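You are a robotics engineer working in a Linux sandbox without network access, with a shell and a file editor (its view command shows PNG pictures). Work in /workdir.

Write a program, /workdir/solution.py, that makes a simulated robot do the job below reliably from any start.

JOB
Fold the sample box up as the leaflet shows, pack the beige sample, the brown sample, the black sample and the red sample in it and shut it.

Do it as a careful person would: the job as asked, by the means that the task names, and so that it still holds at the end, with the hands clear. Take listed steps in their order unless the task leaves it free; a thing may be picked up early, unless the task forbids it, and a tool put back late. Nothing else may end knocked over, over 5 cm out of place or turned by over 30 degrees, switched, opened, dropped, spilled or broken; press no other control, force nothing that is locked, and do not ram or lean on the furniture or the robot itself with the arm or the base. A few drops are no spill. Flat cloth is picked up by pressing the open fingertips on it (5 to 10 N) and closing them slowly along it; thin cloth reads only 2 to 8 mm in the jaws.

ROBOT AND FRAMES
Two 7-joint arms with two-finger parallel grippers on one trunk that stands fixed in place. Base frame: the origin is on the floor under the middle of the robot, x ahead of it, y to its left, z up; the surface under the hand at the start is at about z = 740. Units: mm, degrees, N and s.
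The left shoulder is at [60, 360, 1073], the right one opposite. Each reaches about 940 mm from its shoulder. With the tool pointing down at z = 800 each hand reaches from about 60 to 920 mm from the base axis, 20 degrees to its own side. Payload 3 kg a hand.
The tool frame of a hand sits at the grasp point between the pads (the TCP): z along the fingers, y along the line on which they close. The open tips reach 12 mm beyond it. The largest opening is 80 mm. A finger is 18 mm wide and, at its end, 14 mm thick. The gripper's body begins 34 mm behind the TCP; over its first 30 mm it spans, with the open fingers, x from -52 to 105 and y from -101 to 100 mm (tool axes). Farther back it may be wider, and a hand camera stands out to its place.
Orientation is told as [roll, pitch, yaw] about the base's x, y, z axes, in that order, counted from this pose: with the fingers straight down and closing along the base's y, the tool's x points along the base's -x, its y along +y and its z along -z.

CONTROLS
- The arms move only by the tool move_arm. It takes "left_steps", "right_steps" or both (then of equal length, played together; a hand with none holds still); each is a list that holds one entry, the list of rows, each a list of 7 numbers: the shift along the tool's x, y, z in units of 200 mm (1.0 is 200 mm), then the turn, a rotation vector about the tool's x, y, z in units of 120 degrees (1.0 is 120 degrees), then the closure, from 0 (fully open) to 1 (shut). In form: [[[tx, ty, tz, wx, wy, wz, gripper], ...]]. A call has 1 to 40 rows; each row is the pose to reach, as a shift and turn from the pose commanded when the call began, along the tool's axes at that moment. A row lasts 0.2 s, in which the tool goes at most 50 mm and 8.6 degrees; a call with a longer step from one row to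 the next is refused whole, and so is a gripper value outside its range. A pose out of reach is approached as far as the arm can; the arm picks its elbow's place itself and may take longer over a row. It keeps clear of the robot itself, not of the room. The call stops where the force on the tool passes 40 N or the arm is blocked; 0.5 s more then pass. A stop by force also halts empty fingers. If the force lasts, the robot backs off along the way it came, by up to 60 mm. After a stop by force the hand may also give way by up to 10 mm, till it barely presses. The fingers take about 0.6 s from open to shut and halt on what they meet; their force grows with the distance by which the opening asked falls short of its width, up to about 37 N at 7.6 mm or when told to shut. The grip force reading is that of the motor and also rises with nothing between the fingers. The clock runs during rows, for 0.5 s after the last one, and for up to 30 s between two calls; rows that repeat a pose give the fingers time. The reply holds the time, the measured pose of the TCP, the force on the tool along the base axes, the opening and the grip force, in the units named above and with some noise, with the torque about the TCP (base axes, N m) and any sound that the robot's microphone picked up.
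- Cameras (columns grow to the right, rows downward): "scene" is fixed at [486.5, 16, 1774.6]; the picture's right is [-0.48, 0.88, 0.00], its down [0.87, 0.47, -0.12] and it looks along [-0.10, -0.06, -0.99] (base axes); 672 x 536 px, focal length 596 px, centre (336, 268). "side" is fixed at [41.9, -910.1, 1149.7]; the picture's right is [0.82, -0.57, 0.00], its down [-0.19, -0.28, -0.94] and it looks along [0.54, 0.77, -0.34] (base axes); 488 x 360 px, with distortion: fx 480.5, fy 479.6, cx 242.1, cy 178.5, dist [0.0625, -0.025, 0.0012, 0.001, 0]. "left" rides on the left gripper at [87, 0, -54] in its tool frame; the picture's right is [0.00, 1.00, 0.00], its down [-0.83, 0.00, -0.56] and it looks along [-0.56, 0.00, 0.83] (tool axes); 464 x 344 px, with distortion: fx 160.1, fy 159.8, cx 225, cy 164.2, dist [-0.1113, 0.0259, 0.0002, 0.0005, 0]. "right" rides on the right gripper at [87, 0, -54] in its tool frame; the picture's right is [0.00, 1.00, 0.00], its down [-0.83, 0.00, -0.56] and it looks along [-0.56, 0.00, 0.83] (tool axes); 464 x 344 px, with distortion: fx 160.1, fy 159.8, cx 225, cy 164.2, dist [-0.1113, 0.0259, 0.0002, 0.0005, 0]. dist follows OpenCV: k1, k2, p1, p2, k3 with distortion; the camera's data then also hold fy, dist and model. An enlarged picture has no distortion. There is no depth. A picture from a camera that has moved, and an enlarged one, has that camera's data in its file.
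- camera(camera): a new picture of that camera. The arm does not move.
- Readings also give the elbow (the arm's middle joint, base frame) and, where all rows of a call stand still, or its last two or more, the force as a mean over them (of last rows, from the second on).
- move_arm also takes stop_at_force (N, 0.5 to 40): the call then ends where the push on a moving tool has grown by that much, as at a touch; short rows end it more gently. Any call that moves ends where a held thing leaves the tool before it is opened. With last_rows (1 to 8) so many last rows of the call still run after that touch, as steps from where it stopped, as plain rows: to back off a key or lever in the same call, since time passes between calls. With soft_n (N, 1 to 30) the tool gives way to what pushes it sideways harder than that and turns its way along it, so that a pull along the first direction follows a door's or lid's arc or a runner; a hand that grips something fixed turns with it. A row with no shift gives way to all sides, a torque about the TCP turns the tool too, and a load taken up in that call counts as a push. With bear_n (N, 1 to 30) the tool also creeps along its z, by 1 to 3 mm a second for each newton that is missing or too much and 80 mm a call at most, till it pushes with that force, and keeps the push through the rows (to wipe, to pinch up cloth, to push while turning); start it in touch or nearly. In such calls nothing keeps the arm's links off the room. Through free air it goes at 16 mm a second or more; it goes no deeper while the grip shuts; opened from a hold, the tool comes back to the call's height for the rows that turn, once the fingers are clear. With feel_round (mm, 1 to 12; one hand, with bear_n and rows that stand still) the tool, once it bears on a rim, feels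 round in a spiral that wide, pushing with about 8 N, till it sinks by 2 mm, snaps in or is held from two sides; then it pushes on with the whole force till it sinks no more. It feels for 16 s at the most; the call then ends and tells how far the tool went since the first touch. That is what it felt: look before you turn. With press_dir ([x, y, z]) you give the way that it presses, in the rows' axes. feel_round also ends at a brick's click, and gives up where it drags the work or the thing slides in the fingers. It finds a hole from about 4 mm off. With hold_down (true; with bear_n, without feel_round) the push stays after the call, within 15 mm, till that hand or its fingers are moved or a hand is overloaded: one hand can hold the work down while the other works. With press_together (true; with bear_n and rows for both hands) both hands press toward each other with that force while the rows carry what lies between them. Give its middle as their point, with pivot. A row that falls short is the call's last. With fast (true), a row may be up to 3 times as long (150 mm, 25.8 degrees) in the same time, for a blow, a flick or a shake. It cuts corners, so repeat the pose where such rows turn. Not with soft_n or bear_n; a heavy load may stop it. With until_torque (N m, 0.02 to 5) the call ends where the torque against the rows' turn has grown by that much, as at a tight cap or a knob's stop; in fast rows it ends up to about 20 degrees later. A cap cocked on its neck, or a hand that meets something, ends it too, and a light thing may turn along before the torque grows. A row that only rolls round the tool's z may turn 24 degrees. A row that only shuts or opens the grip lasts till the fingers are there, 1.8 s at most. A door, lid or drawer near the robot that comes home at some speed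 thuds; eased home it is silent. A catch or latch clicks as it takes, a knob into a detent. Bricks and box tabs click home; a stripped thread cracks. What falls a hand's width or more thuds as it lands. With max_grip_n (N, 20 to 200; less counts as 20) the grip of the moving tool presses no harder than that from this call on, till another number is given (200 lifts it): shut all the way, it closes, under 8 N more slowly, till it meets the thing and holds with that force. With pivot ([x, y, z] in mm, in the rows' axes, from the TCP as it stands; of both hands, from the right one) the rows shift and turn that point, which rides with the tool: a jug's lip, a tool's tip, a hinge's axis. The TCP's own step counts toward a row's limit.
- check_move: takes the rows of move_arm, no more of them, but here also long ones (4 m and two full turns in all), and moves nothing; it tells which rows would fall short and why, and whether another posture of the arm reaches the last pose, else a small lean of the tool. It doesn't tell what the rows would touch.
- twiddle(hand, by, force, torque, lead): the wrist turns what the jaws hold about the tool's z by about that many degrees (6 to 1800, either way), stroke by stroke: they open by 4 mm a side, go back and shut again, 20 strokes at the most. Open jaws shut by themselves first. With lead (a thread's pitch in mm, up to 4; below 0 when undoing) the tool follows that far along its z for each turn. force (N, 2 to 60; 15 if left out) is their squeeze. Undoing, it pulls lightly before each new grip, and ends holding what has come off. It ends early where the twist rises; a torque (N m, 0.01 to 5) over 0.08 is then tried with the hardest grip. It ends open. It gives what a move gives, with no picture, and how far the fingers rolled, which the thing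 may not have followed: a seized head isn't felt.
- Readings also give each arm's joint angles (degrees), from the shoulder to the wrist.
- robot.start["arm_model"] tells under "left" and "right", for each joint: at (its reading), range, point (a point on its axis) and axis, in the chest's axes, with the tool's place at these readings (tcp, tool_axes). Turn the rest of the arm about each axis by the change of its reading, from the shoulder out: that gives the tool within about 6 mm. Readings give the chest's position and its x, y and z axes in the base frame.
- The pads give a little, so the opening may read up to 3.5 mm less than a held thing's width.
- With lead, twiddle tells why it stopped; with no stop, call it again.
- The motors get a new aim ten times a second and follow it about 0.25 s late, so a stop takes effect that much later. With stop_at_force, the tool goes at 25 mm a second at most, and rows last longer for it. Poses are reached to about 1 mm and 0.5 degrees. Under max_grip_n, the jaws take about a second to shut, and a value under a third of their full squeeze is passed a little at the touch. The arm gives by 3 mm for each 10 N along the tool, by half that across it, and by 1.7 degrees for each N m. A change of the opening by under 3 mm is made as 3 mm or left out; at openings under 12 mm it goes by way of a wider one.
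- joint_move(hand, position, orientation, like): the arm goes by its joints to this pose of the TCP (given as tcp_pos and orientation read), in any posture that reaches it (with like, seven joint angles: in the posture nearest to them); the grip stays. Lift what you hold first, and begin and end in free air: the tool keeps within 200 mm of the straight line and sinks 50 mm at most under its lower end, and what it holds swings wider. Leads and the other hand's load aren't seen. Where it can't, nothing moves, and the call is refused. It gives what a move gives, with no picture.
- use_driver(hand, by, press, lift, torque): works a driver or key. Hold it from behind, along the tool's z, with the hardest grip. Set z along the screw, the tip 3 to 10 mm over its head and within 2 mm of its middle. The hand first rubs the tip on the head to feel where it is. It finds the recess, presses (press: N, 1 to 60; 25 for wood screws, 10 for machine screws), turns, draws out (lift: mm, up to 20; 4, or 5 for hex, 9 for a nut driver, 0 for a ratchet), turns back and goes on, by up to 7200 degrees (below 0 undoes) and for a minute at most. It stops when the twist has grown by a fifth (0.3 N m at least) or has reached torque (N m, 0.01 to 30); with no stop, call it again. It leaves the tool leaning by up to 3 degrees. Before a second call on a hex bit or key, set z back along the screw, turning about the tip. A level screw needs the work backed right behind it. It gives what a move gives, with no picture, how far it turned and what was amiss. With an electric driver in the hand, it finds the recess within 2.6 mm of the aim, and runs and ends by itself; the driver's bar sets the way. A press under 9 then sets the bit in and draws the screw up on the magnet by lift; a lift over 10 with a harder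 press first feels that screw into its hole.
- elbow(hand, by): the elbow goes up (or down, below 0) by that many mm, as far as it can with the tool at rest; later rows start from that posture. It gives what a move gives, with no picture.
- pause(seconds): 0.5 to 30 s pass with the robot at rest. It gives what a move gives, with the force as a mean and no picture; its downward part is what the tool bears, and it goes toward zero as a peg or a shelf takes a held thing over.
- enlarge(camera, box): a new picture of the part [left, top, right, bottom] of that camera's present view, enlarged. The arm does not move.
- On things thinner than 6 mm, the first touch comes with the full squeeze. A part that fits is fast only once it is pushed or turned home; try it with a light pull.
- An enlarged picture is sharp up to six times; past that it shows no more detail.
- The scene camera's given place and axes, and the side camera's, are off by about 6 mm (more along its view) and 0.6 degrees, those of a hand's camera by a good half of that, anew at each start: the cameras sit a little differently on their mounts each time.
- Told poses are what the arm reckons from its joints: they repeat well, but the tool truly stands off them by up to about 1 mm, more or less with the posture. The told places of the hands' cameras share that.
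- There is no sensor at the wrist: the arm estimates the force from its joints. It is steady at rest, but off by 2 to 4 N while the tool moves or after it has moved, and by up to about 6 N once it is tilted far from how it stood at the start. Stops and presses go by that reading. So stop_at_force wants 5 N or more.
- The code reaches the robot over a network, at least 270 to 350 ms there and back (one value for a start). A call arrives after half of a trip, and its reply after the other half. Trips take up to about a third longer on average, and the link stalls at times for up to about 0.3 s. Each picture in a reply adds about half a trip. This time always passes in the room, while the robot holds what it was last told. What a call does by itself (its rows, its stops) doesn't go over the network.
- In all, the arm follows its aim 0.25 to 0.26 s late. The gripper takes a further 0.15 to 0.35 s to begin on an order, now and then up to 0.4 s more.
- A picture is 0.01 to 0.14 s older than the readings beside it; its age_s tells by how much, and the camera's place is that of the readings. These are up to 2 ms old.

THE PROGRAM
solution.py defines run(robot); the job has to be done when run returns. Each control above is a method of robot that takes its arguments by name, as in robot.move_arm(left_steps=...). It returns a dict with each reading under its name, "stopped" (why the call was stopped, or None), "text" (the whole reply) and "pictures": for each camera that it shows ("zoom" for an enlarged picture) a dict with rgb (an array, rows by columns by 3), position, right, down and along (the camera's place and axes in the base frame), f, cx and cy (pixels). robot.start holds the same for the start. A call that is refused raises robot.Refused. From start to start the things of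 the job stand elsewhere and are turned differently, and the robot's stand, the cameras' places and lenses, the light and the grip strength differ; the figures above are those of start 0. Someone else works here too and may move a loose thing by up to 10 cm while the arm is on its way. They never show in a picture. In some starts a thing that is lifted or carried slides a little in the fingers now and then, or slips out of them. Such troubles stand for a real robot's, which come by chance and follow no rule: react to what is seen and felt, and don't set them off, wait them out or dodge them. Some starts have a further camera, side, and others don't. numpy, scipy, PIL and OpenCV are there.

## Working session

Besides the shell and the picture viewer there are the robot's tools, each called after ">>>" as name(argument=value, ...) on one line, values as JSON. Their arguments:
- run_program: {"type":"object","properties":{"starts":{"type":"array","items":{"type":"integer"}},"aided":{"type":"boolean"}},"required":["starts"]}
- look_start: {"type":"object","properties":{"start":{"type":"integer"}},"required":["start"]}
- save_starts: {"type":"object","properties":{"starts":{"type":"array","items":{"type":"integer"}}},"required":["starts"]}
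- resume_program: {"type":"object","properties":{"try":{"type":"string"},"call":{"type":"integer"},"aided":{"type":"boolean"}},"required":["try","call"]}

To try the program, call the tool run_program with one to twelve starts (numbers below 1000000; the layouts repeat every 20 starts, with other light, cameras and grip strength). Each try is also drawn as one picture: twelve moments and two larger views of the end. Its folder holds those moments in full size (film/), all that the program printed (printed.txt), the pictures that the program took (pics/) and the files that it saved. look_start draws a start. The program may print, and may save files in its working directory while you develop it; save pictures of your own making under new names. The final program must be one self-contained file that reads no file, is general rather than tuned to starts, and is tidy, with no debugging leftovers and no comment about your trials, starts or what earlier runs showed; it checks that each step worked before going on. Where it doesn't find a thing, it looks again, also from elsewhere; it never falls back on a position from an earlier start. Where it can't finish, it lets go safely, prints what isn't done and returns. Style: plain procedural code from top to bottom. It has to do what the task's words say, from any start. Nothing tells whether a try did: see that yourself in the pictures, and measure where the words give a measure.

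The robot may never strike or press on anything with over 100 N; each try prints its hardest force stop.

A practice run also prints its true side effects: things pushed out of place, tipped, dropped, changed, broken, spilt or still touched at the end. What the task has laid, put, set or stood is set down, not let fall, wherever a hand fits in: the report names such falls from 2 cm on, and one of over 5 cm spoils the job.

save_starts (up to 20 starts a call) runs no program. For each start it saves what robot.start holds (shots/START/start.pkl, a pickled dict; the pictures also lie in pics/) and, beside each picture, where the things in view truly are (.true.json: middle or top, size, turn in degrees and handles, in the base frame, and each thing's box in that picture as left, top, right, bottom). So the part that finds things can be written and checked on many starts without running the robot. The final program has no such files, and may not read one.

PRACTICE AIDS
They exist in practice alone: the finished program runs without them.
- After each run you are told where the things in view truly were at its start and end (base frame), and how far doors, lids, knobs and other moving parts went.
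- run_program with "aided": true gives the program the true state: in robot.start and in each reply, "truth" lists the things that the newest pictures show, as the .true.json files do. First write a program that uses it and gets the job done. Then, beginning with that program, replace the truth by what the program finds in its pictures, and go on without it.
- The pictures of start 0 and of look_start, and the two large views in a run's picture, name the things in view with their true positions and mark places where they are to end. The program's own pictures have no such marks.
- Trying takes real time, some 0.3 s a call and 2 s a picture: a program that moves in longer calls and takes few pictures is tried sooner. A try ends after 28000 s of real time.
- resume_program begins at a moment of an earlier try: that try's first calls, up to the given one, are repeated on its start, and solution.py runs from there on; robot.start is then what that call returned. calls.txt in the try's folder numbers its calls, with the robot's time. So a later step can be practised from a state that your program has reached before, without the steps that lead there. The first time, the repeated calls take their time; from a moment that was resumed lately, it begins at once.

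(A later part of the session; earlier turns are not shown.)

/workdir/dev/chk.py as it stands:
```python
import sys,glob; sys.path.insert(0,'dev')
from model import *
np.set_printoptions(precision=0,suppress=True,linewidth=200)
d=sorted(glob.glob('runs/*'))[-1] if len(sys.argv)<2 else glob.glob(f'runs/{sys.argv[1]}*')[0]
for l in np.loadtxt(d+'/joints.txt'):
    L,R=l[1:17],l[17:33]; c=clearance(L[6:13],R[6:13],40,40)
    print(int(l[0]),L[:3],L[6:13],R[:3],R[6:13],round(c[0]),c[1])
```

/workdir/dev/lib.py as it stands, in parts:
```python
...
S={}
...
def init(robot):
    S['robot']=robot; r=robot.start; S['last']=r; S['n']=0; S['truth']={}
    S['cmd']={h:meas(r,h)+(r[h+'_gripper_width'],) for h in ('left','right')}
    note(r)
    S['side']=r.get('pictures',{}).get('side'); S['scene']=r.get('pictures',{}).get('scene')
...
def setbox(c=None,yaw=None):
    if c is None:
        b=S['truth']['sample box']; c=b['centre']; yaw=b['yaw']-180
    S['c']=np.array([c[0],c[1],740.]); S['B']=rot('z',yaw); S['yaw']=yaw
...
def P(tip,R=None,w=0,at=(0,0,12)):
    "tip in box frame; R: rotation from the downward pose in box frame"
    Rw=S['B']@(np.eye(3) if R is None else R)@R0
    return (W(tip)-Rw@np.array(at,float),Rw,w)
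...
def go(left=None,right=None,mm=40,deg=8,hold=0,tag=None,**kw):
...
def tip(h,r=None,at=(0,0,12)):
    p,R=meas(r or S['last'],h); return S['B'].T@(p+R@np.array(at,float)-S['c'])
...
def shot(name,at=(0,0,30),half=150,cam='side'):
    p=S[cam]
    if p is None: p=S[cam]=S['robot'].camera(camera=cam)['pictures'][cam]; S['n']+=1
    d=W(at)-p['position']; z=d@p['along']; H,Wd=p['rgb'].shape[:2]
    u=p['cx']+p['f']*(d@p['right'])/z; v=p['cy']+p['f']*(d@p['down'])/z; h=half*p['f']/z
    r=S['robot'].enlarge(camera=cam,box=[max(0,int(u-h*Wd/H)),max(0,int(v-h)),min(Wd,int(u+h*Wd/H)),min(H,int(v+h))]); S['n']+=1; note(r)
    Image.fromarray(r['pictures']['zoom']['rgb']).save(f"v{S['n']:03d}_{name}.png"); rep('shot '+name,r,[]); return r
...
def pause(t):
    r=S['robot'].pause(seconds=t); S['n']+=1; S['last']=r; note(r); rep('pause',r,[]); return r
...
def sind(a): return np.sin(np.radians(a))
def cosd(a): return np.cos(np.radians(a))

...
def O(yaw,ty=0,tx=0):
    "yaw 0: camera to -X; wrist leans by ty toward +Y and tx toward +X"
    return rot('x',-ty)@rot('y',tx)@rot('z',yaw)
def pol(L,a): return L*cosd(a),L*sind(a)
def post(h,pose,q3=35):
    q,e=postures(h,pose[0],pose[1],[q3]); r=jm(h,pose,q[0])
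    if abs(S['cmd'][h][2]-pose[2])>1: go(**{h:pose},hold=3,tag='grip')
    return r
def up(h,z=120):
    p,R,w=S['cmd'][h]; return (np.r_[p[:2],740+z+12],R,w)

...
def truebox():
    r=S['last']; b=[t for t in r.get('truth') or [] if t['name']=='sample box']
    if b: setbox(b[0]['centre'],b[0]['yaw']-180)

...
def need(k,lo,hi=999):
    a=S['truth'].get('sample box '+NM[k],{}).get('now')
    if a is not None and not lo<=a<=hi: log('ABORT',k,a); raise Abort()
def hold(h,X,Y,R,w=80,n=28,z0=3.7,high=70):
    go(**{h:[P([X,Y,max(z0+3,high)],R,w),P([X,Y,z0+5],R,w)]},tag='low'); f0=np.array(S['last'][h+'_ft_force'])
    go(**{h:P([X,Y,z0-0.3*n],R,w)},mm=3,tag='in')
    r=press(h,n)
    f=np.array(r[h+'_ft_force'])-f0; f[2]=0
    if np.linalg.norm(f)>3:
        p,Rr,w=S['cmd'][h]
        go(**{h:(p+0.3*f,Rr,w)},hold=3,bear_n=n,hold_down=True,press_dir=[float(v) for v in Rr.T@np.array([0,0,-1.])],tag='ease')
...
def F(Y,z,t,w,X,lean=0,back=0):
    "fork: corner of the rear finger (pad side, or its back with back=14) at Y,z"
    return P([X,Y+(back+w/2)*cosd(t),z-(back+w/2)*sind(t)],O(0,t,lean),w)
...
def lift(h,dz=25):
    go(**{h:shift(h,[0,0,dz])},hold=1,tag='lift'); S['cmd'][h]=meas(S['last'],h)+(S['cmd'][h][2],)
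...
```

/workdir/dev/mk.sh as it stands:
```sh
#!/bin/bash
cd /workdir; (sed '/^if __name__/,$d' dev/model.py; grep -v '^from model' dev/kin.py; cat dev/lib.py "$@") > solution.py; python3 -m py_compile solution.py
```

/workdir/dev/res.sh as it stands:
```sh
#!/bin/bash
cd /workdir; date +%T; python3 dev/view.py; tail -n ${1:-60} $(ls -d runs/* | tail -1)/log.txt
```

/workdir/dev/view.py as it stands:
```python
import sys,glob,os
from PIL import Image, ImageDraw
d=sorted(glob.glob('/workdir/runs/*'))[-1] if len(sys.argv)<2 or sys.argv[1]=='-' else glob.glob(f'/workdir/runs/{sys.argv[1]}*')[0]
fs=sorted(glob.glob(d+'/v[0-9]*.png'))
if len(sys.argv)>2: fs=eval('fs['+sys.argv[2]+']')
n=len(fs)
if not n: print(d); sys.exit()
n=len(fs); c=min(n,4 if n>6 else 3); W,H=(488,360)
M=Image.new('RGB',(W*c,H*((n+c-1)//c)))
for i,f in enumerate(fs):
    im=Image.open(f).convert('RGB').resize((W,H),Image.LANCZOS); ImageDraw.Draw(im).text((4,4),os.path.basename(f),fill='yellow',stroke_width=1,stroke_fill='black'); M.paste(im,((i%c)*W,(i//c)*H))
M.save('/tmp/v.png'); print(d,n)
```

>>> resume_program(try="032_start18", call=99, aided=true)

```text
start 18: the program ran to its end; ended at 275 s after 11 calls; force stops 0; side effects: sample box is still touched; sample box inner is still touched; sample box lid is still touched; picture: runs/033_start18/film.png
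truly, at the start (base frame, mm): sample box middle [500.0, -123.0, 741.0], turned 166.0 degrees; sample middle [681.0, 218.0, 749.0], turned 77.0 degrees; sample box inside top [500.0, -125.0, 743.0], turned 166.0 degrees; sample middle [537.0, 168.0, 749.0], turned 127.0 degrees; sample middle [688.0, 109.0, 749.0], turned -169.0 degrees; sample middle [444.0, 159.0, 749.0], turned -108.0 degrees; sample box back wall middle [476.0, -226.0, 741.0], turned to -0.0 degrees (shut 90.0, open 0.0); sample box right back ear middle [369.0, -200.0, 741.0], turned to 0.0 degrees (shut 90.0, open 0.0); sample box left back ear middle [583.0, -251.0, 741.0], turned to 0.0 degrees (shut 90.0, open 0.0); sample box right side middle [393.0, -98.0, 741.0], turned to -0.0 degrees (shut 90.0, open 0.0); sample box left side middle [607.0, -149.0, 741.0], turned to 0.0 degrees (shut 90.0, open 0.0); sample box lid middle [452.0, -323.0, 741.0], turned to -0.0 degrees (shut 90.0, open 0.0); sample box front wall middle [525.0, -21.0, 741.0], turned to -0.0 degrees (shut 90.0, open 0.0); sample box right lid wing middle [354.0, -303.0, 741.0], turned to 0.0 degrees (shut 90.0, open 0.0); sample box left lid wing middle [549.0, -349.0, 741.0], turned to 0.0 degrees (shut 90.0, open 0.0); sample box wall top middle [531.0, 5.0, 741.0], turned to -0.0 degrees (shut 90.0, open 0.0)
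truly, at the end (base frame, mm): sample box middle [524.0, -5.0, 741.0], turned -180.0 degrees; sample middle [701.0, 330.0, 749.0], turned 180.0 degrees; sample box inside top [524.0, -7.0, 743.0], turned -180.0 degrees; sample middle [520.0, 330.0, 749.0], turned 180.0 degrees; sample middle [610.0, 330.0, 749.0], turned -180.0 degrees; sample middle [429.0, 330.0, 749.0], turned 0.0 degrees; sample box back wall middle [524.0, -110.0, 741.0], turned to 0.0 degrees (shut 90.0, open 0.0); sample box left front ear middle [580.0, 73.0, 765.0], turned to 92.2 degrees (shut 90.0, open 0.0); sample box inner wall middle [523.0, 51.0, 774.0], turned to 29.1 degrees (shut 90.0, open 0.0); sample box wall top middle [523.0, 73.0, 788.0], turned to 97.5 degrees (shut 90.0, open 0.0); sample box left back ear middle [584.0, -85.0, 765.0], turned to 85.1 degrees (shut 90.0, open 0.0); sample box right back ear middle [464.0, -86.0, 765.0], turned to 84.1 degrees (shut 90.0, open 0.0); sample box front wall middle [523.0, 77.0, 765.0], turned to 90.6 degrees (shut 90.0, open 0.0); sample box left side middle [610.0, -4.0, 765.0], turned to 90.5 degrees (shut 90.0, open 0.0); sample box lid middle [525.0, -210.0, 741.0], turned to -0.0 degrees (shut 90.0, open 0.0); sample box right front ear middle [466.0, 72.0, 765.0], turned to 92.0 degrees (shut 90.0, open 0.0)
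truly, parts that move: sample box back wall turns from 90 (shut) to 0 (open) degrees: -0 at the start, -0 to 0.1 on the way, 0 at the end; sample box right back ear turns from 90 (shut) to 0 (open) degrees: 0 at the start, -27.2 to 155.6 on the way, 84.1 at the end; sample box left back ear turns from 90 (shut) to 0 (open) degrees: 0 at the start, -19.8 to 156.9 on the way, 85.1 at the end; sample box right side turns from 90 (shut) to 0 (open) degrees: -0 at the start, -0 to 145.9 on the way, 84.9 at the end; sample box left side turns from 90 (shut) to 0 (open) degrees: 0 at the start, 0 to 143.2 on the way, 90.5 at the end; sample box lid turns from 90 (shut) to 0 (open) degrees: -0 at the start, -0.1 to -0 on the way, -0 at the end; sample box front wall turns from 90 (shut) to 0 (open) degrees: -0 at the start, -0 to 91.3 on the way, 90.6 at the end; sample box right lid wing turns from 90 (shut) to 0 (open) degrees: 0 at the start, 0 to 0.4 on the way, 0.4 at the end
```

```bash
cd /workdir; dev/res.sh 70 | cut -c1-240
```

```text
00:08:02
/workdir/runs/033_start18 3
[1] behind 260.8 L tip[ 58.  163.2  57.5] err[0.  0.8 0.2] F[-0.4  3.1 -0.6] w69.8 g0 R F[-1.2 -1.6 28.6] | sF=83 sN=85 efF=84 ebF=85 ebN=84 fw=54 top=21 in=3  box[0. 0. 1.] dy0 tilt0 | 
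[2] roll0 263.2 L tip[ 57.7 113.4  58.2] err[-0.3  1.   0.9] F[1.  2.3 3.6] w70.2 g0 R F[-1.2 -1.9 28.7] | sF=82 efF=88 efN=88 ebF=85 ebN=84 fw=82 top=36 in=10  box[0. 0. 1.] dy0 tilt0 | 
[3] roll1 264.9 L tip[58.1 97.8 45.9] err[0.1 0.5 2.6] F[1.8 2.  6.1] w70.6 g1 R F[-1.2 -1.6 28.7] | sF=83 efF=93 efN=91 ebF=85 ebN=84 fw=87 top=56 in=13  box[0. 0. 1.] dy0 tilt0 | 
[5] shot roll1  | sF=83 efF=93 efN=91 ebF=85 ebN=84 fw=87 top=56 in=13  box[0. 0. 1.] dy0 tilt0 | 
[6] roll2 267.8 L tip[58.7 82.5 40.8] err[0.7 2.9 2.6] F[-1.   6.1  5.9] w69.8 g0 R F[-0.9 -1.5 28.3] | sF=84 efF=99 efN=101 ebF=85 ebN=84 fw=91 top=61 in=24  box[0. 0. 1.] dy0 tilt0 | 
[7] roll2b 270.2 L tip[58.2 69.6 44.6] err[0.2 1.7 0.9] F[0.5 1.5 2.3] w43.9 g0 R F[-1.  -1.6 28.6] | sF=86 efF=97 efN=97 ebF=85 ebN=84 fw=91 top=70 in=18  box[0. 0. 1.] dy0 tilt0 | 
[8] shot roll2  | sF=86 efF=97 efN=97 ebF=85 ebN=84 fw=91 top=70 in=18  box[0. 0. 1.] dy0 tilt0 | 
[9] roll3 272.4 L tip[57.1 65.  35.9] err[-0.9  0.5  0.4] F[-0.8  0.5  2.4] w44.3 g1 R F[-1.2 -1.4 28.9] | sF=88 efF=94 efN=94 ebF=85 ebN=84 fw=90 top=81 in=29  box[0. 0. 1.] dy0 tilt0 | 
[10] roll4 274.0 L tip[56.5 63.9 26.2] err[-1.5 -0.1  1.2] F[-0.8 -1.   0.7] w44.3 g1 R F[-1.  -2.1 28.9] | sF=90 efF=93 efN=93 ebF=85 ebN=84 fw=91 top=97 in=29  box[0. 0. 1.] dy0 tilt0 | 
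[11] shot roll4  | sF=90 efF=92 efN=92 ebF=85 ebN=84 fw=91 top=98 in=29  box[0. 0. 1.] dy0 tilt0 | 
```

View /tmp/v.png

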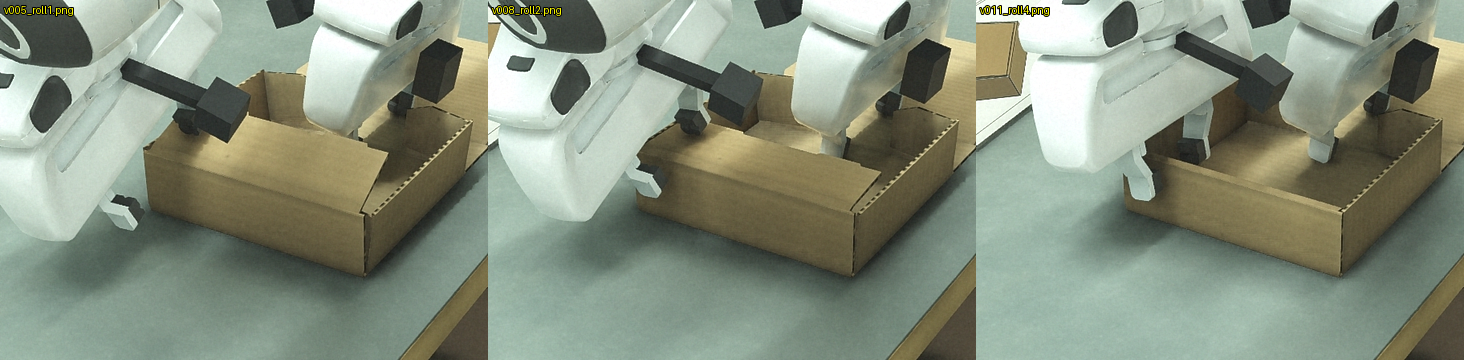

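```bash
cd /workdir
cat > dev/e3.py <<'EOF'
def main(robot):
    init(robot); S['both']=1
    setbox()
    h='left'; G=lambda p,**k: go(**{h:p},**k)
    C=lambda Y,z,t,w: F(Y,z,t,w,58,10)
    lift('right'); go(right=up('right',70))
    G([C(52,18,0,32)],mm=3,hold=2,tag='c1')
    G([C(62,14,0,22)],mm=3,hold=2,tag='c2')
    shot('c2',(0,70,30),100)
    G([C(70,14,0,14)],mm=3,hold=2,tag='c3')
    G([C(77,14,0,0)],mm=3,hold=5,tag='c4')
    shot('c4',(0,70,30),100)
    G([C(57,14,0,40)],hold=3,tag='open')
    G([C(57,80,0,40)],hold=3,tag='up')
    shot('up',(0,70,30),100)
EOF
dev/mk.sh dev/e3.py
```

```text
(no output)
```

>>> resume_program(try="033_start18", call=109, aided=true)

```text
start 18: the program ran to its end; ended at 292 s after 12 calls; force stops 0; side effects: none; picture: runs/034_start18/film.png
truly, at the start (base frame, mm): sample box middle [500.0, -123.0, 741.0], turned 166.0 degrees; sample middle [681.0, 218.0, 749.0], turned 77.0 degrees; sample box inside top [500.0, -125.0, 743.0], turned 166.0 degrees; sample middle [537.0, 168.0, 749.0], turned 127.0 degrees; sample middle [688.0, 109.0, 749.0], turned -169.0 degrees; sample middle [444.0, 159.0, 749.0], turned -108.0 degrees; sample box back wall middle [476.0, -226.0, 741.0], turned to -0.0 degrees (shut 90.0, open 0.0); sample box right back ear middle [369.0, -200.0, 741.0], turned to 0.0 degrees (shut 90.0, open 0.0); sample box left back ear middle [583.0, -251.0, 741.0], turned to 0.0 degrees (shut 90.0, open 0.0); sample box right side middle [393.0, -98.0, 741.0], turned to -0.0 degrees (shut 90.0, open 0.0); sample box left side middle [607.0, -149.0, 741.0], turned to 0.0 degrees (shut 90.0, open 0.0); sample box lid middle [452.0, -323.0, 741.0], turned to -0.0 degrees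 (shut 90.0, open 0.0); sample box front wall middle [525.0, -21.0, 741.0], turned to -0.0 degrees (shut 90.0, open 0.0); sample box right lid wing middle [354.0, -303.0, 741.0], turned to 0.0 degrees (shut 90.0, open 0.0); sample box left lid wing middle [549.0, -349.0, 741.0], turned to 0.0 degrees (shut 90.0, open 0.0); sample box wall top middle [531.0, 5.0, 741.0], turned to -0.0 degrees (shut 90.0, open 0.0)
truly, at the end (base frame, mm): sample box middle [524.0, -3.0, 741.0], turned -179.0 degrees; sample middle [701.0, 330.0, 749.0], turned 180.0 degrees; sample box inside top [524.0, -4.0, 743.0], turned -179.0 degrees; sample middle [520.0, 330.0, 749.0], turned 180.0 degrees; sample middle [610.0, 330.0, 749.0], turned -180.0 degrees; sample middle [429.0, 330.0, 749.0], turned 0.0 degrees; sample box left front ear middle [581.0, 80.0, 767.0], turned to 84.0 degrees (shut 90.0, open 0.0); sample box inner wall middle [522.0, 86.0, 797.0], turned to 39.1 degrees (shut 90.0, open 0.0); sample box back wall middle [526.0, -108.0, 742.0], turned to 0.0 degrees (shut 90.0, open 0.0); sample box right back ear middle [464.0, -85.0, 766.0], turned to 83.7 degrees (shut 90.0, open 0.0); sample box wall top middle [521.0, 107.0, 782.0], turned to 57.2 degrees (shut 90.0, open 0.0); sample box left back ear middle [588.0, -82.0, 767.0], turned to 84.5 degrees (shut 90.0, open 0.0); sample box front wall middle [522.0, 94.0, 760.0], turned to 51.9 degrees (shut 90.0, open 0.0); sample box left side middle [612.0, -1.0, 765.0], turned to 85.1 degrees (shut 90.0, open 0.0); sample box lid middle [528.0, -208.0, 742.0], turned to -0.0 degrees (shut 90.0, open 0.0); sample box right front ear middle [463.0, 77.0, 767.0], turned to 84.8 degrees (shut 90.0, open 0.0)
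truly, parts that move: sample box back wall turns from 90 (shut) to 0 (open) degrees: -0 at the start, -0 to 0.1 on the way, 0 at the end; sample box right back ear turns from 90 (shut) to 0 (open) degrees: 0 at the start, 0 to 84.1 on the way, 83.7 at the end; sample box left back ear turns from 90 (shut) to 0 (open) degrees: 0 at the start, 0 to 85.1 on the way, 84.5 at the end; sample box right side turns from 90 (shut) to 0 (open) degrees: -0 at the start, -0 to 90.4 on the way, 86.8 at the end; sample box left side turns from 90 (shut) to 0 (open) degrees: 0 at the start, 0 to 90.5 on the way, 85.1 at the end; sample box lid turns from 90 (shut) to 0 (open) degrees: -0 at the start, -0 to -0 on the way, -0 at the end; sample box front wall turns from 90 (shut) to 0 (open) degrees: -0 at the start, -0 to 91.3 on the way, 51.9 at the end; sample box right lid wing turns from 90 (shut) to 0 (open) degrees: 0 at the start, 0 to 0 on the way, 0 at the end
```

```bash
cd /workdir; dev/res.sh 70 | cut -c1-300
```

```text
00:09:49
/workdir/runs/034_start18 3
[1] lift 275.4 L F[-1.6 -1.5  1.5] R tip[  -0.5 -101.2   17.6] err[ -2.1  -1.5 -11.9] F[ 0.2 -0.4 -0.8] w79.9 g0 | sF=90 sN=90 efN=92 ebF=85 ebN=84 fw=91 top=98 in=29  box[0. 1. 1.] dy0 tilt0 | 
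[2]  276.7 L F[-1.6 -1.7  0.9] R tip[  -1.3 -100.9   70.2] err[-0.8  0.3  0. ] F[1.1 0.7 0.7] w79.9 g0 | sF=90 sN=90 efN=91 ebF=85 ebN=84 fw=91 top=98 in=29  box[-1.  1.  1.] dy0 tilt0 | 
[3] c1 278.9 L tip[59.1 68.3 18.7] err[0. 0. 0.] F[-0.6 -1.3 -1.7] w31.7 g2 R F[0.6 0.7 0.9] | sF=90 sN=90 efN=90 ebF=85 ebN=84 fw=90 top=98 in=46  box[0. 1. 1.] dy0 tilt0 | stopped in row 6 (left hand): the held thing left the tool; the commanded pose is now the 
[4] c2 280.7 L tip[59.3 71.1 17.4] err[ 1.2 -1.8  3.4] F[-2.  -4.6  6.4] w23.0 g5 R F[0.6 0.8 0.8] | sF=90 sN=90 efN=90 ebF=85 ebN=84 fw=90 top=98 in=58  box[0. 0. 1.] dy0 tilt0 | 
[6] shot c2  | sF=90 sN=90 efN=90 ebF=85 ebN=84 fw=90 top=98 in=58  box[0. 0. 1.] dy0 tilt0 | 
[7] c3 283.7 L tip[59.2 75.  17.4] err[ 1.1 -1.8  3.4] F[ 0.1 -3.8  5.6] w20.9 g24 R F[0.6 0.8 0.8] | sF=90 sN=90 efN=90 ebF=85 ebN=84 fw=89 top=94 in=65  box[0. 2. 1.] dy0 tilt0 | 
[8] c4 285.8 L tip[59.2 75.2 17.4] err[ 1.1 -1.6  3.4] F[-0.1 -3.4  5.7] w20.5 g23 R F[0.5 0.8 0.9] | sF=90 sN=90 efN=90 ebF=85 ebN=84 fw=89 top=93 in=67  box[0. 2. 1.] dy0 tilt0 | 
[9] shot c4  | sF=90 sN=90 efN=90 ebF=85 ebN=84 fw=89 top=93 in=67  box[0. 2. 1.] dy0 tilt0 | 
[10] open 289.3 L tip[59.5 75.  19. ] err[ 1.3 -1.6  5. ] F[-1.  -1.1 -0.7] w40.3 g1 R F[0.6 0.8 0.9] | sF=89 sN=89 efN=89 ebF=85 ebN=84 fw=87 top=83 in=59  box[0. 6. 1.] dy1 tilt0 | 
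[11] up 291.2 L tip[57.7 77.2 79.8] err[-0.4  0.2 -0.2] F[-0.8  1.1 -3.1] w39.6 g0 R F[ 0.9  0.5 -0.1] | sF=85 sN=87 efN=85 ebF=84 ebN=84 fw=52 top=57 in=39  box[0. 2. 1.] dy1 tilt0 | 
[12] shot up  | sF=85 sN=87 efN=85 ebF=84 ebN=84 fw=52 top=57 in=39  box[0. 2. 1.] dy1 tilt0 | 
```

View /tmp/v.png

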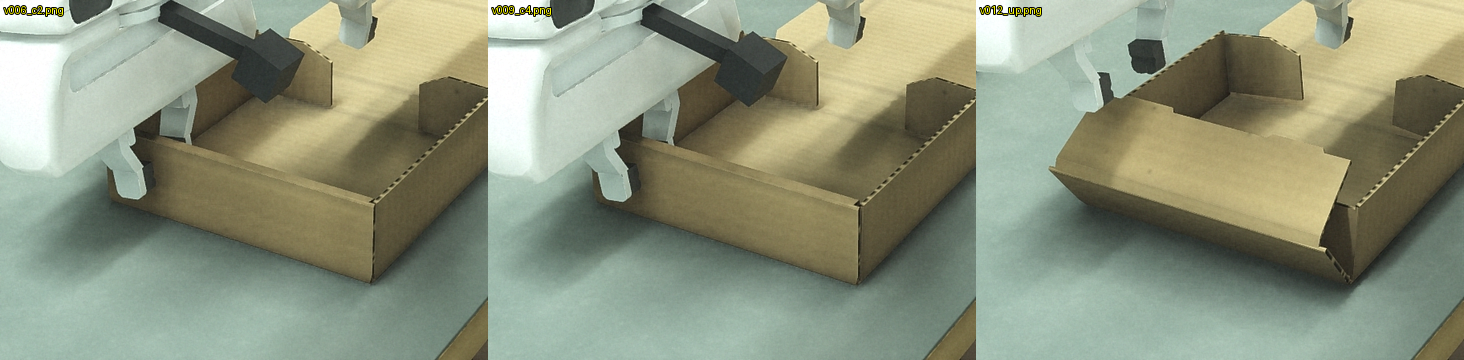

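```bash
cd /workdir
grep -h "grip" runs/019_start18/log.txt | cut -c1-120 | head -3
cat > dev/e3.py <<'EOF'
def main(robot):
    init(robot); S['both']=1
    setbox()
    h='left'; G=lambda p,**k: go(**{h:p},**k)
    C=lambda Y,z,t,w: F(Y,z,t,w,52,5)
    G([C(50,16,0,34)],mm=3,hold=2,tag='c1')
    G([C(54,10,0,30)],mm=3,hold=2,tag='c2')
    T=lambda Y,z,t: P([52,Y,z],O(0,t,5),0)
    G([T(73,10,0)],mm=3,hold=8,tag='c3')
    G([T(78,10,0)],mm=2,hold=4,tag='c4')
    G([T(78,14,0)],mm=2,hold=4,tag='c5')
    G([T(80,14,8)],deg=2,hold=4,tag='c6')
    G([T(80,14,-6)],deg=2,hold=4,tag='c7')
    G([T(80,14,8)],deg=2,hold=4,tag='c8')
    G([T(78,12,0)],deg=2,hold=4,tag='c9')
    shot('c4',(0,70,30),100)
    G([C(57,14,0,40)],hold=3,tag='open')
    G([C(57,80,0,40)],hold=3,tag='up')
    shot('up',(0,70,30),100)
EOF
dev/mk.sh dev/e3.py
```

```text
[2] grip 7.2 L tip[-122.7  259.5    3.6] err[-0.2 -0.6 -0.4] F[ 0.2 -0.3 -0.5] w44.6 g23 R F[ 0.9 -0.4  0.2] |   box[0. 
[7] grip 19.5 L tip[-34.2 290.7   4.3] err[ 0.3 -0.7  0.3] F[-1.2 -1.3 -1.7] w44.6 g24 R F[ 1.1 -0.4 -0.9] |   box[0. 0.
[12] grip 31.4 L tip[ 93.4 374.5   4. ] err[ 0.2 -0.1  0. ] F[ 0.3  0.9 -2.3] w44.6 g24 R F[ 0.9 -0.6 -0.4] |   box[0. 0
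```

>>> resume_program(try="033_start18", call=109, aided=true)

```text
start 18: the program ran to its end; ended at 303 s after 14 calls; force stops 0; side effects: sample box is still touched; sample box lid is still touched; picture: runs/035_start18/film.png
truly, at the start (base frame, mm): sample box middle [500.0, -123.0, 741.0], turned 166.0 degrees; sample middle [681.0, 218.0, 749.0], turned 77.0 degrees; sample box inside top [500.0, -125.0, 743.0], turned 166.0 degrees; sample middle [537.0, 168.0, 749.0], turned 127.0 degrees; sample middle [688.0, 109.0, 749.0], turned -169.0 degrees; sample middle [444.0, 159.0, 749.0], turned -108.0 degrees; sample box back wall middle [476.0, -226.0, 741.0], turned to -0.0 degrees (shut 90.0, open 0.0); sample box right back ear middle [369.0, -200.0, 741.0], turned to 0.0 degrees (shut 90.0, open 0.0); sample box left back ear middle [583.0, -251.0, 741.0], turned to 0.0 degrees (shut 90.0, open 0.0); sample box right side middle [393.0, -98.0, 741.0], turned to -0.0 degrees (shut 90.0, open 0.0); sample box left side middle [607.0, -149.0, 741.0], turned to 0.0 degrees (shut 90.0, open 0.0); sample box lid middle [452.0, -323.0, 741.0], turned to -0.0 degrees (shut 90.0, open 0.0); sample box front wall middle [525.0, -21.0, 741.0], turned to -0.0 degrees (shut 90.0, open 0.0); sample box right lid wing middle [354.0, -303.0, 741.0], turned to 0.0 degrees (shut 90.0, open 0.0); sample box left lid wing middle [549.0, -349.0, 741.0], turned to 0.0 degrees (shut 90.0, open 0.0); sample box wall top middle [531.0, 5.0, 741.0], turned to -0.0 degrees (shut 90.0, open 0.0)
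truly, at the end (base frame, mm): sample box middle [523.0, -4.0, 741.0], turned -179.0 degrees; sample middle [701.0, 330.0, 749.0], turned 180.0 degrees; sample box inside top [523.0, -5.0, 743.0], turned -179.0 degrees; sample middle [520.0, 330.0, 749.0], turned 180.0 degrees; sample middle [610.0, 330.0, 749.0], turned -180.0 degrees; sample middle [429.0, 330.0, 749.0], turned 0.0 degrees; sample box back wall middle [524.0, -109.0, 741.0], turned to 0.0 degrees (shut 90.0, open 0.0); sample box right back ear middle [463.0, -85.0, 765.0], turned to 84.1 degrees (shut 90.0, open 0.0); sample box left back ear middle [585.0, -84.0, 765.0], turned to 85.0 degrees (shut 90.0, open 0.0); sample box wall top middle [523.0, 75.0, 789.0], turned to 78.8 degrees (shut 90.0, open 0.0); sample box inner wall middle [523.0, 71.0, 767.0], turned to 100.1 degrees (shut 90.0, open 0.0); sample box front wall middle [523.0, 78.0, 765.0], turned to 89.5 degrees (shut 90.0, open 0.0); sample box left side middle [610.0, -3.0, 765.0], turned to 88.7 degrees (shut 90.0, open 0.0); sample box lid middle [525.0, -209.0, 741.0], turned to 0.0 degrees (shut 90.0, open 0.0); sample box right side middle [436.0, -4.0, 765.0], turned to 88.7 degrees (shut 90.0, open 0.0); sample box left lid wing middle [625.0, -211.0, 742.0], turned to 0.2 degrees (shut 90.0, open 0.0)
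truly, parts that move: sample box back wall turns from 90 (shut) to 0 (open) degrees: -0 at the start, -0 to 0.5 on the way, 0 at the end; sample box right back ear turns from 90 (shut) to 0 (open) degrees: 0 at the start, 0 to 84.1 on the way, 84.1 at the end; sample box left back ear turns from 90 (shut) to 0 (open) degrees: 0 at the start, 0 to 85.1 on the way, 85 at the end; sample box right side turns from 90 (shut) to 0 (open) degrees: -0 at the start, -0 to 90.4 on the way, 88.7 at the end; sample box left side turns from 90 (shut) to 0 (open) degrees: 0 at the start, 0 to 90.5 on the way, 88.7 at the end; sample box lid turns from 90 (shut) to 0 (open) degrees: -0 at the start, -0 to -0 on the way, 0 at the end; sample box front wall turns from 90 (shut) to 0 (open) degrees: -0 at the start, -0 to 90.6 on the way, 89.5 at the end; sample box right lid wing turns from 90 (shut) to 0 (open) degrees: 0 at the start, 0 to 0 on the way, 0 at the end
```

```bash
cd /workdir; dev/res.sh 70 | cut -c1-300
```

```text
00:13:18
/workdir/runs/035_start18 2
[1] c1 276.2 L tip[52.9 66.5 16. ] err[ 0.9 -0.4  0. ] F[ 0.9 -3.   1. ] w34.6 g1 R F[-1.  -1.6 28.6] | sF=90 sN=90 efN=91 ebF=85 ebN=84 fw=90 top=98 in=45  box[0. 0. 1.] dy0 tilt0 | 
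[2] c2 278.2 L tip[52.7 69.   9.8] err[ 0.7 -0.  -0.2] F[ 0.2 -1.4  0.3] w30.6 g1 R F[-1.2 -1.8 28.6] | sF=90 sN=90 efN=90 ebF=85 ebN=84 fw=90 top=98 in=54  box[0. 0. 1.] dy0 tilt0 | 
[3] c3 281.0 L tip[52.8 78.1 10.8] err[0.8 5.  0.8] F[-0.5  8.4  4.6] w9.0 g24 R F[-0.4 -2.3 28.6] | sF=88 sN=89 efN=90 ebF=85 ebN=84 fw=90 top=69 in=111  box[0. 0. 1.] dy0 tilt0 | 
[4] c4 283.3 L tip[52.8 78.2 10.8] err[0.8 0.2 0.8] F[-0.4 -1.4  3.3] w9.0 g24 R F[-0.4 -2.2 28.5] | sF=88 sN=89 efN=90 ebF=85 ebN=84 fw=90 top=70 in=110  box[0. 0. 1.] dy0 tilt0 | 
[5] c5 285.4 L tip[52.7 78.4 10.8] err[ 0.7  0.4 -3.2] F[ 1.8 -3.1 -4.2] w9.0 g23 R F[-0.7 -2.1 29. ] | sF=88 sN=89 efN=90 ebF=85 ebN=84 fw=90 top=70 in=110  box[0. 0. 1.] dy0 tilt0 | 
[6] c6 288.1 L tip[50.9 78.3 10.7] err[-1.  -1.9 -3.2] F[ 0.6 -8.3 -6.8] w10.8 g24 R F[-0.5 -0.1 28.1] | sF=88 sN=88 efN=90 ebF=85 ebN=84 fw=90 top=69 in=111  box[-1.  1.  1.] dy1 tilt0 | 
[7] c7 291.3 L tip[51.6 80.8 12.1] err[-0.3  0.9 -1.9] F[-3.6 -3.6 -3.2] w10.1 g23 R F[ 0.8  0.1 27.3] | sF=89 sN=89 efN=90 ebF=85 ebN=84 fw=90 top=77 in=104  box[-1.  1.  2.] dy1 tilt0 | 
[8] c8 294.6 L tip[51.5 78.8 10.9] err[-0.5 -1.4 -3. ] F[ 0.3 -7.7 -4.8] w10.8 g25 R F[ 0.6  0.7 27.2] | sF=89 sN=89 efN=90 ebF=85 ebN=84 fw=90 top=73 in=107  box[-1.  1.  1.] dy1 tilt0 | 
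[9] c9 297.3 L tip[51.8 80.  10.6] err[-0.1  1.9 -1.4] F[-3.2  0.1 -2.2] w9.4 g24 R F[ 1.   0.6 26.8] | sF=89 sN=89 efN=90 ebF=85 ebN=84 fw=90 top=79 in=101  box[-1.  1.  1.] dy1 tilt0 | 
[11] shot c4  | sF=89 sN=89 efN=90 ebF=85 ebN=84 fw=90 top=79 in=101  box[-1.  1.  1.] dy1 tilt0 | 
[12] open 300.3 L tip[52.9 78.2 12.5] err[ 1.   1.2 -1.5] F[ 0.4 -1.2 -2.3] w40.3 g0 R F[ 0.7  0.5 27.1] | sF=89 sN=89 efN=90 ebF=85 ebN=84 fw=90 top=79 in=100  box[-1.  1.  1.] dy1 tilt0 | 
[13] up 302.2 L tip[52.1 78.4 78.6] err[ 0.2  1.4 -1.4] F[ 0.4  0.4 -2.9] w40.3 g0 R F[ 0.7  0.5 27. ] | sF=89 sN=89 efN=90 ebF=85 ebN=84 fw=90 top=79 in=100  box[-1.  1.  1.] dy1 tilt0 | 
[14] shot up  | sF=89 sN=89 efN=90 ebF=85 ebN=84 fw=90 top=79 in=100  box[-1.  1.  1.] dy1 tilt0 | 
```

```bash
cd /workdir
cat >> dev/lib.py <<'EOF'
def fold(h,base,n,L,R,top,wait,key=None,Rtop=None):
    z0=0; n=np.array([*n,0.]); base=np.array([*base,0.]); Z=np.array([0,0,1.])
    def Q(u,z,R=R):
        e=R@np.array([0,1,0.]); e=e*np.sign(e@n)
        return P(base+n*u+Z*(z+z0)+14*e,R,0)
    G=lambda w,**k: go(**{h:w},**k)
    G([Q(L+7,70),Q(L+7,10),Q(L+7,4)],hold=1,tag='over')
    G([Q(L+7,-5)],mm=1.2,stop_at_force=5,tag='table'); z0=tip(h)[2]
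    G([Q(L+7,0.3),Q(L,0.3),Q(L-3,0.3),Q(L-6,0.2)]+[Q(*pol(L-7,a)) for a in (10,20,30,40,48)],mm=6,hold=1,tag='p1')
    G([Q(L+4,25),Q(L+4,2)],mm=10,hold=1,tag='rel')
    need(key,5)
    G([Q(L*cosd(a)-4.5,max(1.5,L*sind(a)-10)) for a in (15,22,31,40,50,62,75)],mm=6,hold=1,tag='p2')
    G([Q(*pol(L-9,a),R if Rtop is None else Rtop) for a in np.linspace(90,top,6)],mm=8,hold=1,tag='top')
    pause(wait)
    G([Q(*pol(L-9,110),R if Rtop is None else Rtop),Q(20,L-9),Q(20,70)],mm=15,hold=1,tag='rel')
EOF
cat > dev/e3.py <<'EOF'
def main(robot):
    init(robot); S['both']=1
    setbox()
    lift('right'); go(right=[up('right',100),P([0,-330,100],O(180,0,-10),0)])
    truebox()
    RR=O(90,-8); post('right',P([140,-260,90],RR,0))
    HL=O(-90,15); post('left',P([0,-120,100],HL,0))
    hold('left',0,-165,HL,0,28,z0=4.5,high=90)
    fold('right',(81.8,-240),(1,0),38,RR,160,6,'wF')
    fold('right',(-81.8,-240),(-1,0),38,RR,160,6,'wN')
    go(right=P([-50,-340,90],RR,0)); post('right',P([50,-345,80],O(180,0,5),0))
    fold('right',(50,-281.7),(0,-1),38.3,O(180,0,5),175,8,'flap',O(180,-18,5))
    shot('lid',(0,-150,30),200)
EOF
dev/mk.sh dev/e3.py
```

```text
(no output)
```

>>> resume_program(try="035_start18", call=123, aided=true)

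```text
start 18: the program ran to its end; ended at 406 s after 37 calls; force stops 0; side effects: sample box lid is still touched; picture: runs/036_start18/film.png
truly, at the start (base frame, mm): sample box middle [500.0, -123.0, 741.0], turned 166.0 degrees; sample middle [681.0, 218.0, 749.0], turned 77.0 degrees; sample box inside top [500.0, -125.0, 743.0], turned 166.0 degrees; sample middle [537.0, 168.0, 749.0], turned 127.0 degrees; sample middle [688.0, 109.0, 749.0], turned -169.0 degrees; sample middle [444.0, 159.0, 749.0], turned -108.0 degrees; sample box back wall middle [476.0, -226.0, 741.0], turned to -0.0 degrees (shut 90.0, open 0.0); sample box right back ear middle [369.0, -200.0, 741.0], turned to 0.0 degrees (shut 90.0, open 0.0); sample box left back ear middle [583.0, -251.0, 741.0], turned to 0.0 degrees (shut 90.0, open 0.0); sample box right side middle [393.0, -98.0, 741.0], turned to -0.0 degrees (shut 90.0, open 0.0); sample box left side middle [607.0, -149.0, 741.0], turned to 0.0 degrees (shut 90.0, open 0.0); sample box lid middle [452.0, -323.0, 741.0], turned to -0.0 degrees (shut 90.0, open 0.0); sample box front wall middle [525.0, -21.0, 741.0], turned to -0.0 degrees (shut 90.0, open 0.0); sample box right lid wing middle [354.0, -303.0, 741.0], turned to 0.0 degrees (shut 90.0, open 0.0); sample box left lid wing middle [549.0, -349.0, 741.0], turned to 0.0 degrees (shut 90.0, open 0.0); sample box wall top middle [531.0, 5.0, 741.0], turned to -0.0 degrees (shut 90.0, open 0.0)
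truly, at the end (base frame, mm): sample box middle [522.0, -4.0, 742.0], turned -178.0 degrees; sample middle [701.0, 330.0, 749.0], turned 180.0 degrees; sample box inside top [522.0, -5.0, 743.0], turned -178.0 degrees; sample middle [520.0, 330.0, 749.0], turned 180.0 degrees; sample middle [610.0, 330.0, 749.0], turned -180.0 degrees; sample middle [429.0, 330.0, 749.0], turned 0.0 degrees; sample box lid middle [529.0, -209.0, 741.0], turned to 0.2 degrees (shut 90.0, open 0.0); sample box back wall middle [526.0, -109.0, 741.0], turned to -0.2 degrees (shut 90.0, open 0.0); sample box lid flap middle [531.0, -281.0, 760.0], turned to 100.9 degrees (shut 90.0, open 0.0); sample box left lid wing middle [610.0, -209.0, 759.0], turned to 93.5 degrees (shut 90.0, open 0.0); sample box right lid wing middle [448.0, -214.0, 759.0], turned to 93.4 degrees (shut 90.0, open 0.0); sample box left back ear middle [586.0, -82.0, 766.0], turned to 85.0 degrees (shut 90.0, open 0.0); sample box right back ear middle [464.0, -86.0, 766.0], turned to 84.0 degrees (shut 90.0, open 0.0); sample box left side middle [609.0, -1.0, 765.0], turned to 88.7 degrees (shut 90.0, open 0.0); sample box right side middle [435.0, -6.0, 765.0], turned to 88.7 degrees (shut 90.0, open 0.0); sample box inner wall middle [520.0, 71.0, 767.0], turned to 100.1 degrees (shut 90.0, open 0.0)
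truly, parts that move: sample box back wall turns from 90 (shut) to 0 (open) degrees: -0 at the start, -0.2 to 0.5 on the way, -0.2 at the end; sample box right back ear turns from 90 (shut) to 0 (open) degrees: 0 at the start, 0 to 84.1 on the way, 84 at the end; sample box left back ear turns from 90 (shut) to 0 (open) degrees: 0 at the start, 0 to 85.1 on the way, 85 at the end; sample box right side turns from 90 (shut) to 0 (open) degrees: -0 at the start, -0 to 90.4 on the way, 88.7 at the end; sample box left side turns from 90 (shut) to 0 (open) degrees: 0 at the start, 0 to 90.5 on the way, 88.7 at the end; sample box lid turns from 90 (shut) to 0 (open) degrees: -0 at the start, -0 to 0.2 on the way, 0.2 at the end; sample box front wall turns from 90 (shut) to 0 (open) degrees: -0 at the start, -0 to 90.6 on the way, 89.5 at the end; sample box right lid wing turns from 90 (shut) to 0 (open) degrees: 0 at the start, 0 to 158.1 on the way, 93.4 at the end
```

```bash
cd /workdir; dev/res.sh 70 | sed 's/sF=.*in=[0-9]*//' | cut -c1-200; python3 dev/chk.py | awk '{print $1,$(NF-1),$NF}' | tr '\n' ';'
```

```text
00:19:37
/workdir/runs/036_start18 1
[1] lift 304.0 L F[-0.1  0.  -3.1] R tip[  -0.8 -101.7   17.1] err[ -1.8  -2.1 -12.4] F[ 0.1 -0.5  1. ] w79.9 g0 |   box[-1. -1.  1.] dy0 tilt0 | 
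[2]  306.7 L F[-1.6 -0.4 -2.8] R tip[  -0.8 -329.9   99.9] err[-0.8 -0.  -0.1] F[-0.8  1.5 -0.9] w0.0 g19 |   box[-1. -1.  1.] dy0 tilt0 | 
[3] jm 309.6 L F[-0.4  0.8 -2.3] R tip[ 139.6 -259.5   90.1] err[-0.3  0.5  0.1] F[-0.1 -0.6  0.2] w0.0 g18 |   box[0. 0. 1.] dy0 tilt0 | 
[4] jm 312.5 L tip[  -0.3 -120.    99.3] err[-0.2 -0.  -0.7] F[ 0.4  2.4 -2.7] w40.3 g0 R F[0.9 0.4 0.2] | sF=89 sN=89 ebF=85 ebN=84 top=79  box[0. 0. 1.] dy0 tilt0 | 
[5] grip 314.5 L tip[  -0.2 -119.7   99.4] err[-0.1  0.3 -0.6] F[ 0.5  2.5 -2.6] w0.0 g17 R F[0.8 0.5 0.2] | sF=89 sN=89 ebF=85 ebN=84 top=79  box[0. 0. 1.] dy0 tilt0 | 
[6] low 316.4 L tip[  -0.2 -165.2    9.4] err[-0.2 -0.2 -0.1] F[-0.5  1.2 -1.7] w0.0 g18 R F[1.3 0.8 0.3] |   box[0. 0. 1.] dy0 tilt0 | 
[7] in 318.2 L tip[   0.5 -165.6    4.8] err[ 0.5 -0.6  8.7] F[-3.5  6.2 15.7] w0.0 g18 R F[1.5 0.8 0.4] |   box[0. 0. 1.] dy0 tilt0 | 
[8] bear 319.9 L tip[   0.6 -165.8    4.6] err[0. 0. 0.] F[-6.8 10.  27.5] w0.0 g18 R F[1.4 0.8 0.4] |   box[0. 0. 1.] dy0 tilt0 | 
[9] ease 321.6 L tip[   0.6 -165.8    4.7] err[0. 0. 0.] F[-3.   2.3 28.4] w0.0 g18 R F[1.4 0.8 0.4] |   box[0. 0. 1.] dy0 tilt0 | 
[10] over 323.5 L F[-3.   2.  28.4] R tip[ 140.5 -239.9    4.2] err[-0.3  0.1  0.2] F[0.6 0.5 1.2] w0.0 g19 |   box[0. 0. 1.] dy0 tilt0 | 
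[11] table 325.4 L F[-3.   2.2 28.5] R tip[ 140.4 -240.3    1.7] err[0. 0. 0.] F[0.8 0.4 0.6] w0.0 g19 |   box[0. 0. 1.] dy0 tilt0 | stopped in row 5 (right hand): the force on the tool changed by as 
[12] p1 328.6 L F[-4.   2.2 28.9] R tip[ 120.7 -240.3   27. ] err[ 4.1 -0.3  2.3] F[10.6 -1.3  2.4] w0.0 g19 |  wF=42  box[ 1. -0.  2.] dy-1 tilt0 | 
[13] rel 330.8 L F[-3.4  1.6 28.1] R tip[ 137.9 -239.2    3.6] err[ 0.1  0.8 -0.1] F[ 1.2 -0.  -0.1] w0.0 g19 |  wF=17  box[ 1. -0.  2.] dy-1 tilt0 | 
[14] p2 334.1 L F[-3.5  1.9 28.5] R tip[ 102.8 -239.1   30.2] err[1.6 0.8 1.8] F[6.5 0.9 0.9] w0.0 g19 |  wF=75  box[ 1. -0.  2.] dy-1 tilt0 | 
[15] top 336.4 L F[-3.1  1.1 27.8] R tip[  67.9 -239.    13.5] err[-0.6  1.   1.9] F[-0.1  1.1  7. ] w0.0 g19 |  wF=158  box[ 1. -0.  2.] dy-1 tilt0 | 
[16] pause 343.3 L F[-3.4  1.5 28.2] R F[0.7 1.  6.7] |  wF=158  box[ 1. -0.  2.] dy-1 tilt0 | 
[17] rel 345.8 L F[-3.3  1.6 28.5] R tip[ 115.8 -239.7   71.5] err[ 0.   0.3 -0.2] F[ 1.3 -0.2 -0.4] w0.0 g19 |  wF=94  box[ 1. -0.  2.] dy-1 tilt0 | 
[18] over 349.1 L F[-3.1  1.9 27.9] R tip[-140.8 -238.7    2.9] err[-0.   1.3 -1.1] F[0.9 0.1 0.3] w0.0 g20 |  wF=94  box[ 1. -0.  2.] dy-1 tilt0 | 
[19] table 350.7 L F[-2.8  2.2 28.2] R tip[-141.2 -238.4    1.7] err[0. 0. 0.] F[0.8 0.8 2.9] w0.0 g19 |  wF=94  box[ 1. -0.  2.] dy-1 tilt0 | stopped in row 4 (right hand): the force on the tool chan
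[20] p1 353.8 L F[ 3.5  1.5 26.2] R tip[-121.6 -241.8   24.1] err[-4.9 -1.7 -0.6] F[-12.9  -3.6   3.7] w0.0 g19 |  wF=94 wN=36  box[1. 1. 2.] dy1 tilt0 | 
[21] rel 356.1 L F[ 2.8  1.7 26.6] R tip[-137.2 -240.2    3.8] err[ 0.7 -0.2  0.1] F[ 1.  -0.   0.1] w0.0 g20 |  wF=94 wN=14  box[1. 1. 2.] dy1 tilt0 | 
[22] p2 359.4 L F[ 2.5  3.4 28.5] R tip[-101.9 -240.    29.6] err[-0.8  0.   1.2] F[-3.8 -0.4  4.9] w0.0 g19 |  wF=94 wN=75  box[1. 1. 2.] dy1 tilt0 | 
[23] top 361.6 L F[ 2.   3.6 29. ] R tip[ -66.6 -239.7   14. ] err[1.9 0.3 2.4] F[ 1.1 -0.4  6.1] w0.0 g20 |  wF=94 wN=157  box[1. 1. 2.] dy1 tilt0 | 
[24] pause 368.6 L F[ 1.9  3.5 29. ] R F[ 1.2 -0.6  5.5] |  wF=94 wN=158  box[1. 1. 2.] dy1 tilt0 | 
[25] rel 371.0 L F[ 1.7  3.9 29.5] R tip[-115.6 -240.1   71.2] err[ 0.2 -0.1 -0.5] F[ 0.7  0.1 -0.9] w0.0 g19 |  wF=94 wN=93  box[1. 1. 2.] dy1 tilt0 | 
[26]  372.7 L F[ 2.2  3.4 28.6] R tip[ -49.1 -340.7   89.2] err[ 0.9 -0.7 -0.8] F[ 0.6  0.5 -0.9] w0.0 g19 |  wF=94 wN=93  box[1. 1. 2.] dy1 tilt0 | 
[27] jm 375.4 L F[ 1.8  3.5 29.1] R tip[  49.8 -344.8   80.8] err[-0.2  0.2  0.8] F[0.2 0.1 0.2] w0.0 g19 |  wF=94 wN=93  box[1. 1. 2.] dy1 tilt0 | 
[28] over 377.3 L F[ 1.2  2.  28.7] R tip[  49.4 -340.4    3.9] err[-0.6  0.6 -0.1] F[ 1.  -0.5  0.3] w0.0 g19 |  wF=94 wN=93  box[1. 1. 2.] dy1 tilt0 | 
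[29] table 379.6 L F[ 0.9  2.6 29.7] R tip[  49.7 -340.6    1. ] err[0. 0. 0.] F[0.7 0.4 0.7] w0.0 g19 |  wF=94 wN=93  box[1. 1. 2.] dy1 tilt0 | stopped in row 6 (right hand): the force on the tool ch
[30] p1 382.8 L F[ 1.4  2.4 28.8] R tip[  49.7 -320.5   25.6] err[-0.2 -3.8  1.3] F[-0.4 -8.5  3.4] w0.0 g19 |  flap=43 wF=94 wN=93  box[1. 1. 2.] dy1 tilt0 | 
[31] rel 385.1 L F[ 1.1  2.2 28.9] R tip[  49.3 -338.1    3.1] err[-0.7 -0.1  0.1] F[ 1.5 -0.1  0.2] w0.0 g19 |  flap=18 wF=94 wN=93  box[1. 1. 2.] dy1 tilt0 | 
[32] p2 388.8 L F[ 1.3  2.3 29.1] R tip[  49.9 -303.4   28.7] err[-0.1 -2.3  0.7] F[-2.3 -4.6  2.2] w0.0 g19 |  flap=75 wF=94 wN=93  box[1. 1. 2.] dy1 tilt0 | 
[33] top 392.4 L F[ 2.4  1.1 28. ] R tip[  50.5 -266.5    6.5] err[ 0.4 -0.6  7.3] F[-5.8 -1.7 19.5] w0.0 g19 |  flap=168 wF=94 wN=93  box[1. 1. 2.] dy1 tilt0 | 
[34] pause 401.3 L F[ 2.4  1.1 27.9] R F[-4.8 -1.2 18.6] |  flap=169 wF=94 wN=93  box[0. 1. 2.] dy1 tilt0 | 
[35] rel 404.2 L F[ 1.5  2.1 29. ] R tip[  50.4 -316.1   71.3] err[ 0.4 -0.4  0.3] F[0.6 0.4 0.1] w0.0 g19 |  flap=101 wF=94 wN=93  box[0. 1. 2.] dy1 tilt0 | 
[37] shot lid  |  flap=101 wF=94 wN=93  box[0. 1. 2.] dy1 tilt0 | 
1 20 Lhand-Rhand2;2 255 L5-Rhand;3 173 Lhand-R5;4 78 L7-R5;5 78 L7-R5;6 55 L6-R5;7 57 L6-R5;8 57 L6-R5;9 59 L6-R5;10 24 L6-R5;11 23 L6-R5;12 22 Lhand-Rhand1;13 23 L6-R5;14 22 Lhand-Rhand1;15 21 Lhand-Rhand1;16 21 Lhand-Rhand1;17 33 Lhand-Rhand1;18 30 Lhand-Rhand4;19 29 Lhand-Rhand4;20 25 Lhand-Rhand1;21 32 Lhand-Rhand4;22 22 Lhand-Rhand1;23 22 Lhand-Rhand1;24 22 Lhand-Rhand1;25 34 Lhand-Rhand1;26 121 Lhand-Rhand4;27 60 Lhand-Rhand1;28 42 Lhand-Rhand1;29 42 Lhand-Rhand1;30 21 Lhand-Rhand1;31 39 Lhand-Rhand1;32 10 Lhand-Rhand1;33 9 Lhand-Rhand1;34 9 Lhand-Rhand1;35 30 Lhand-Rhand1;
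```

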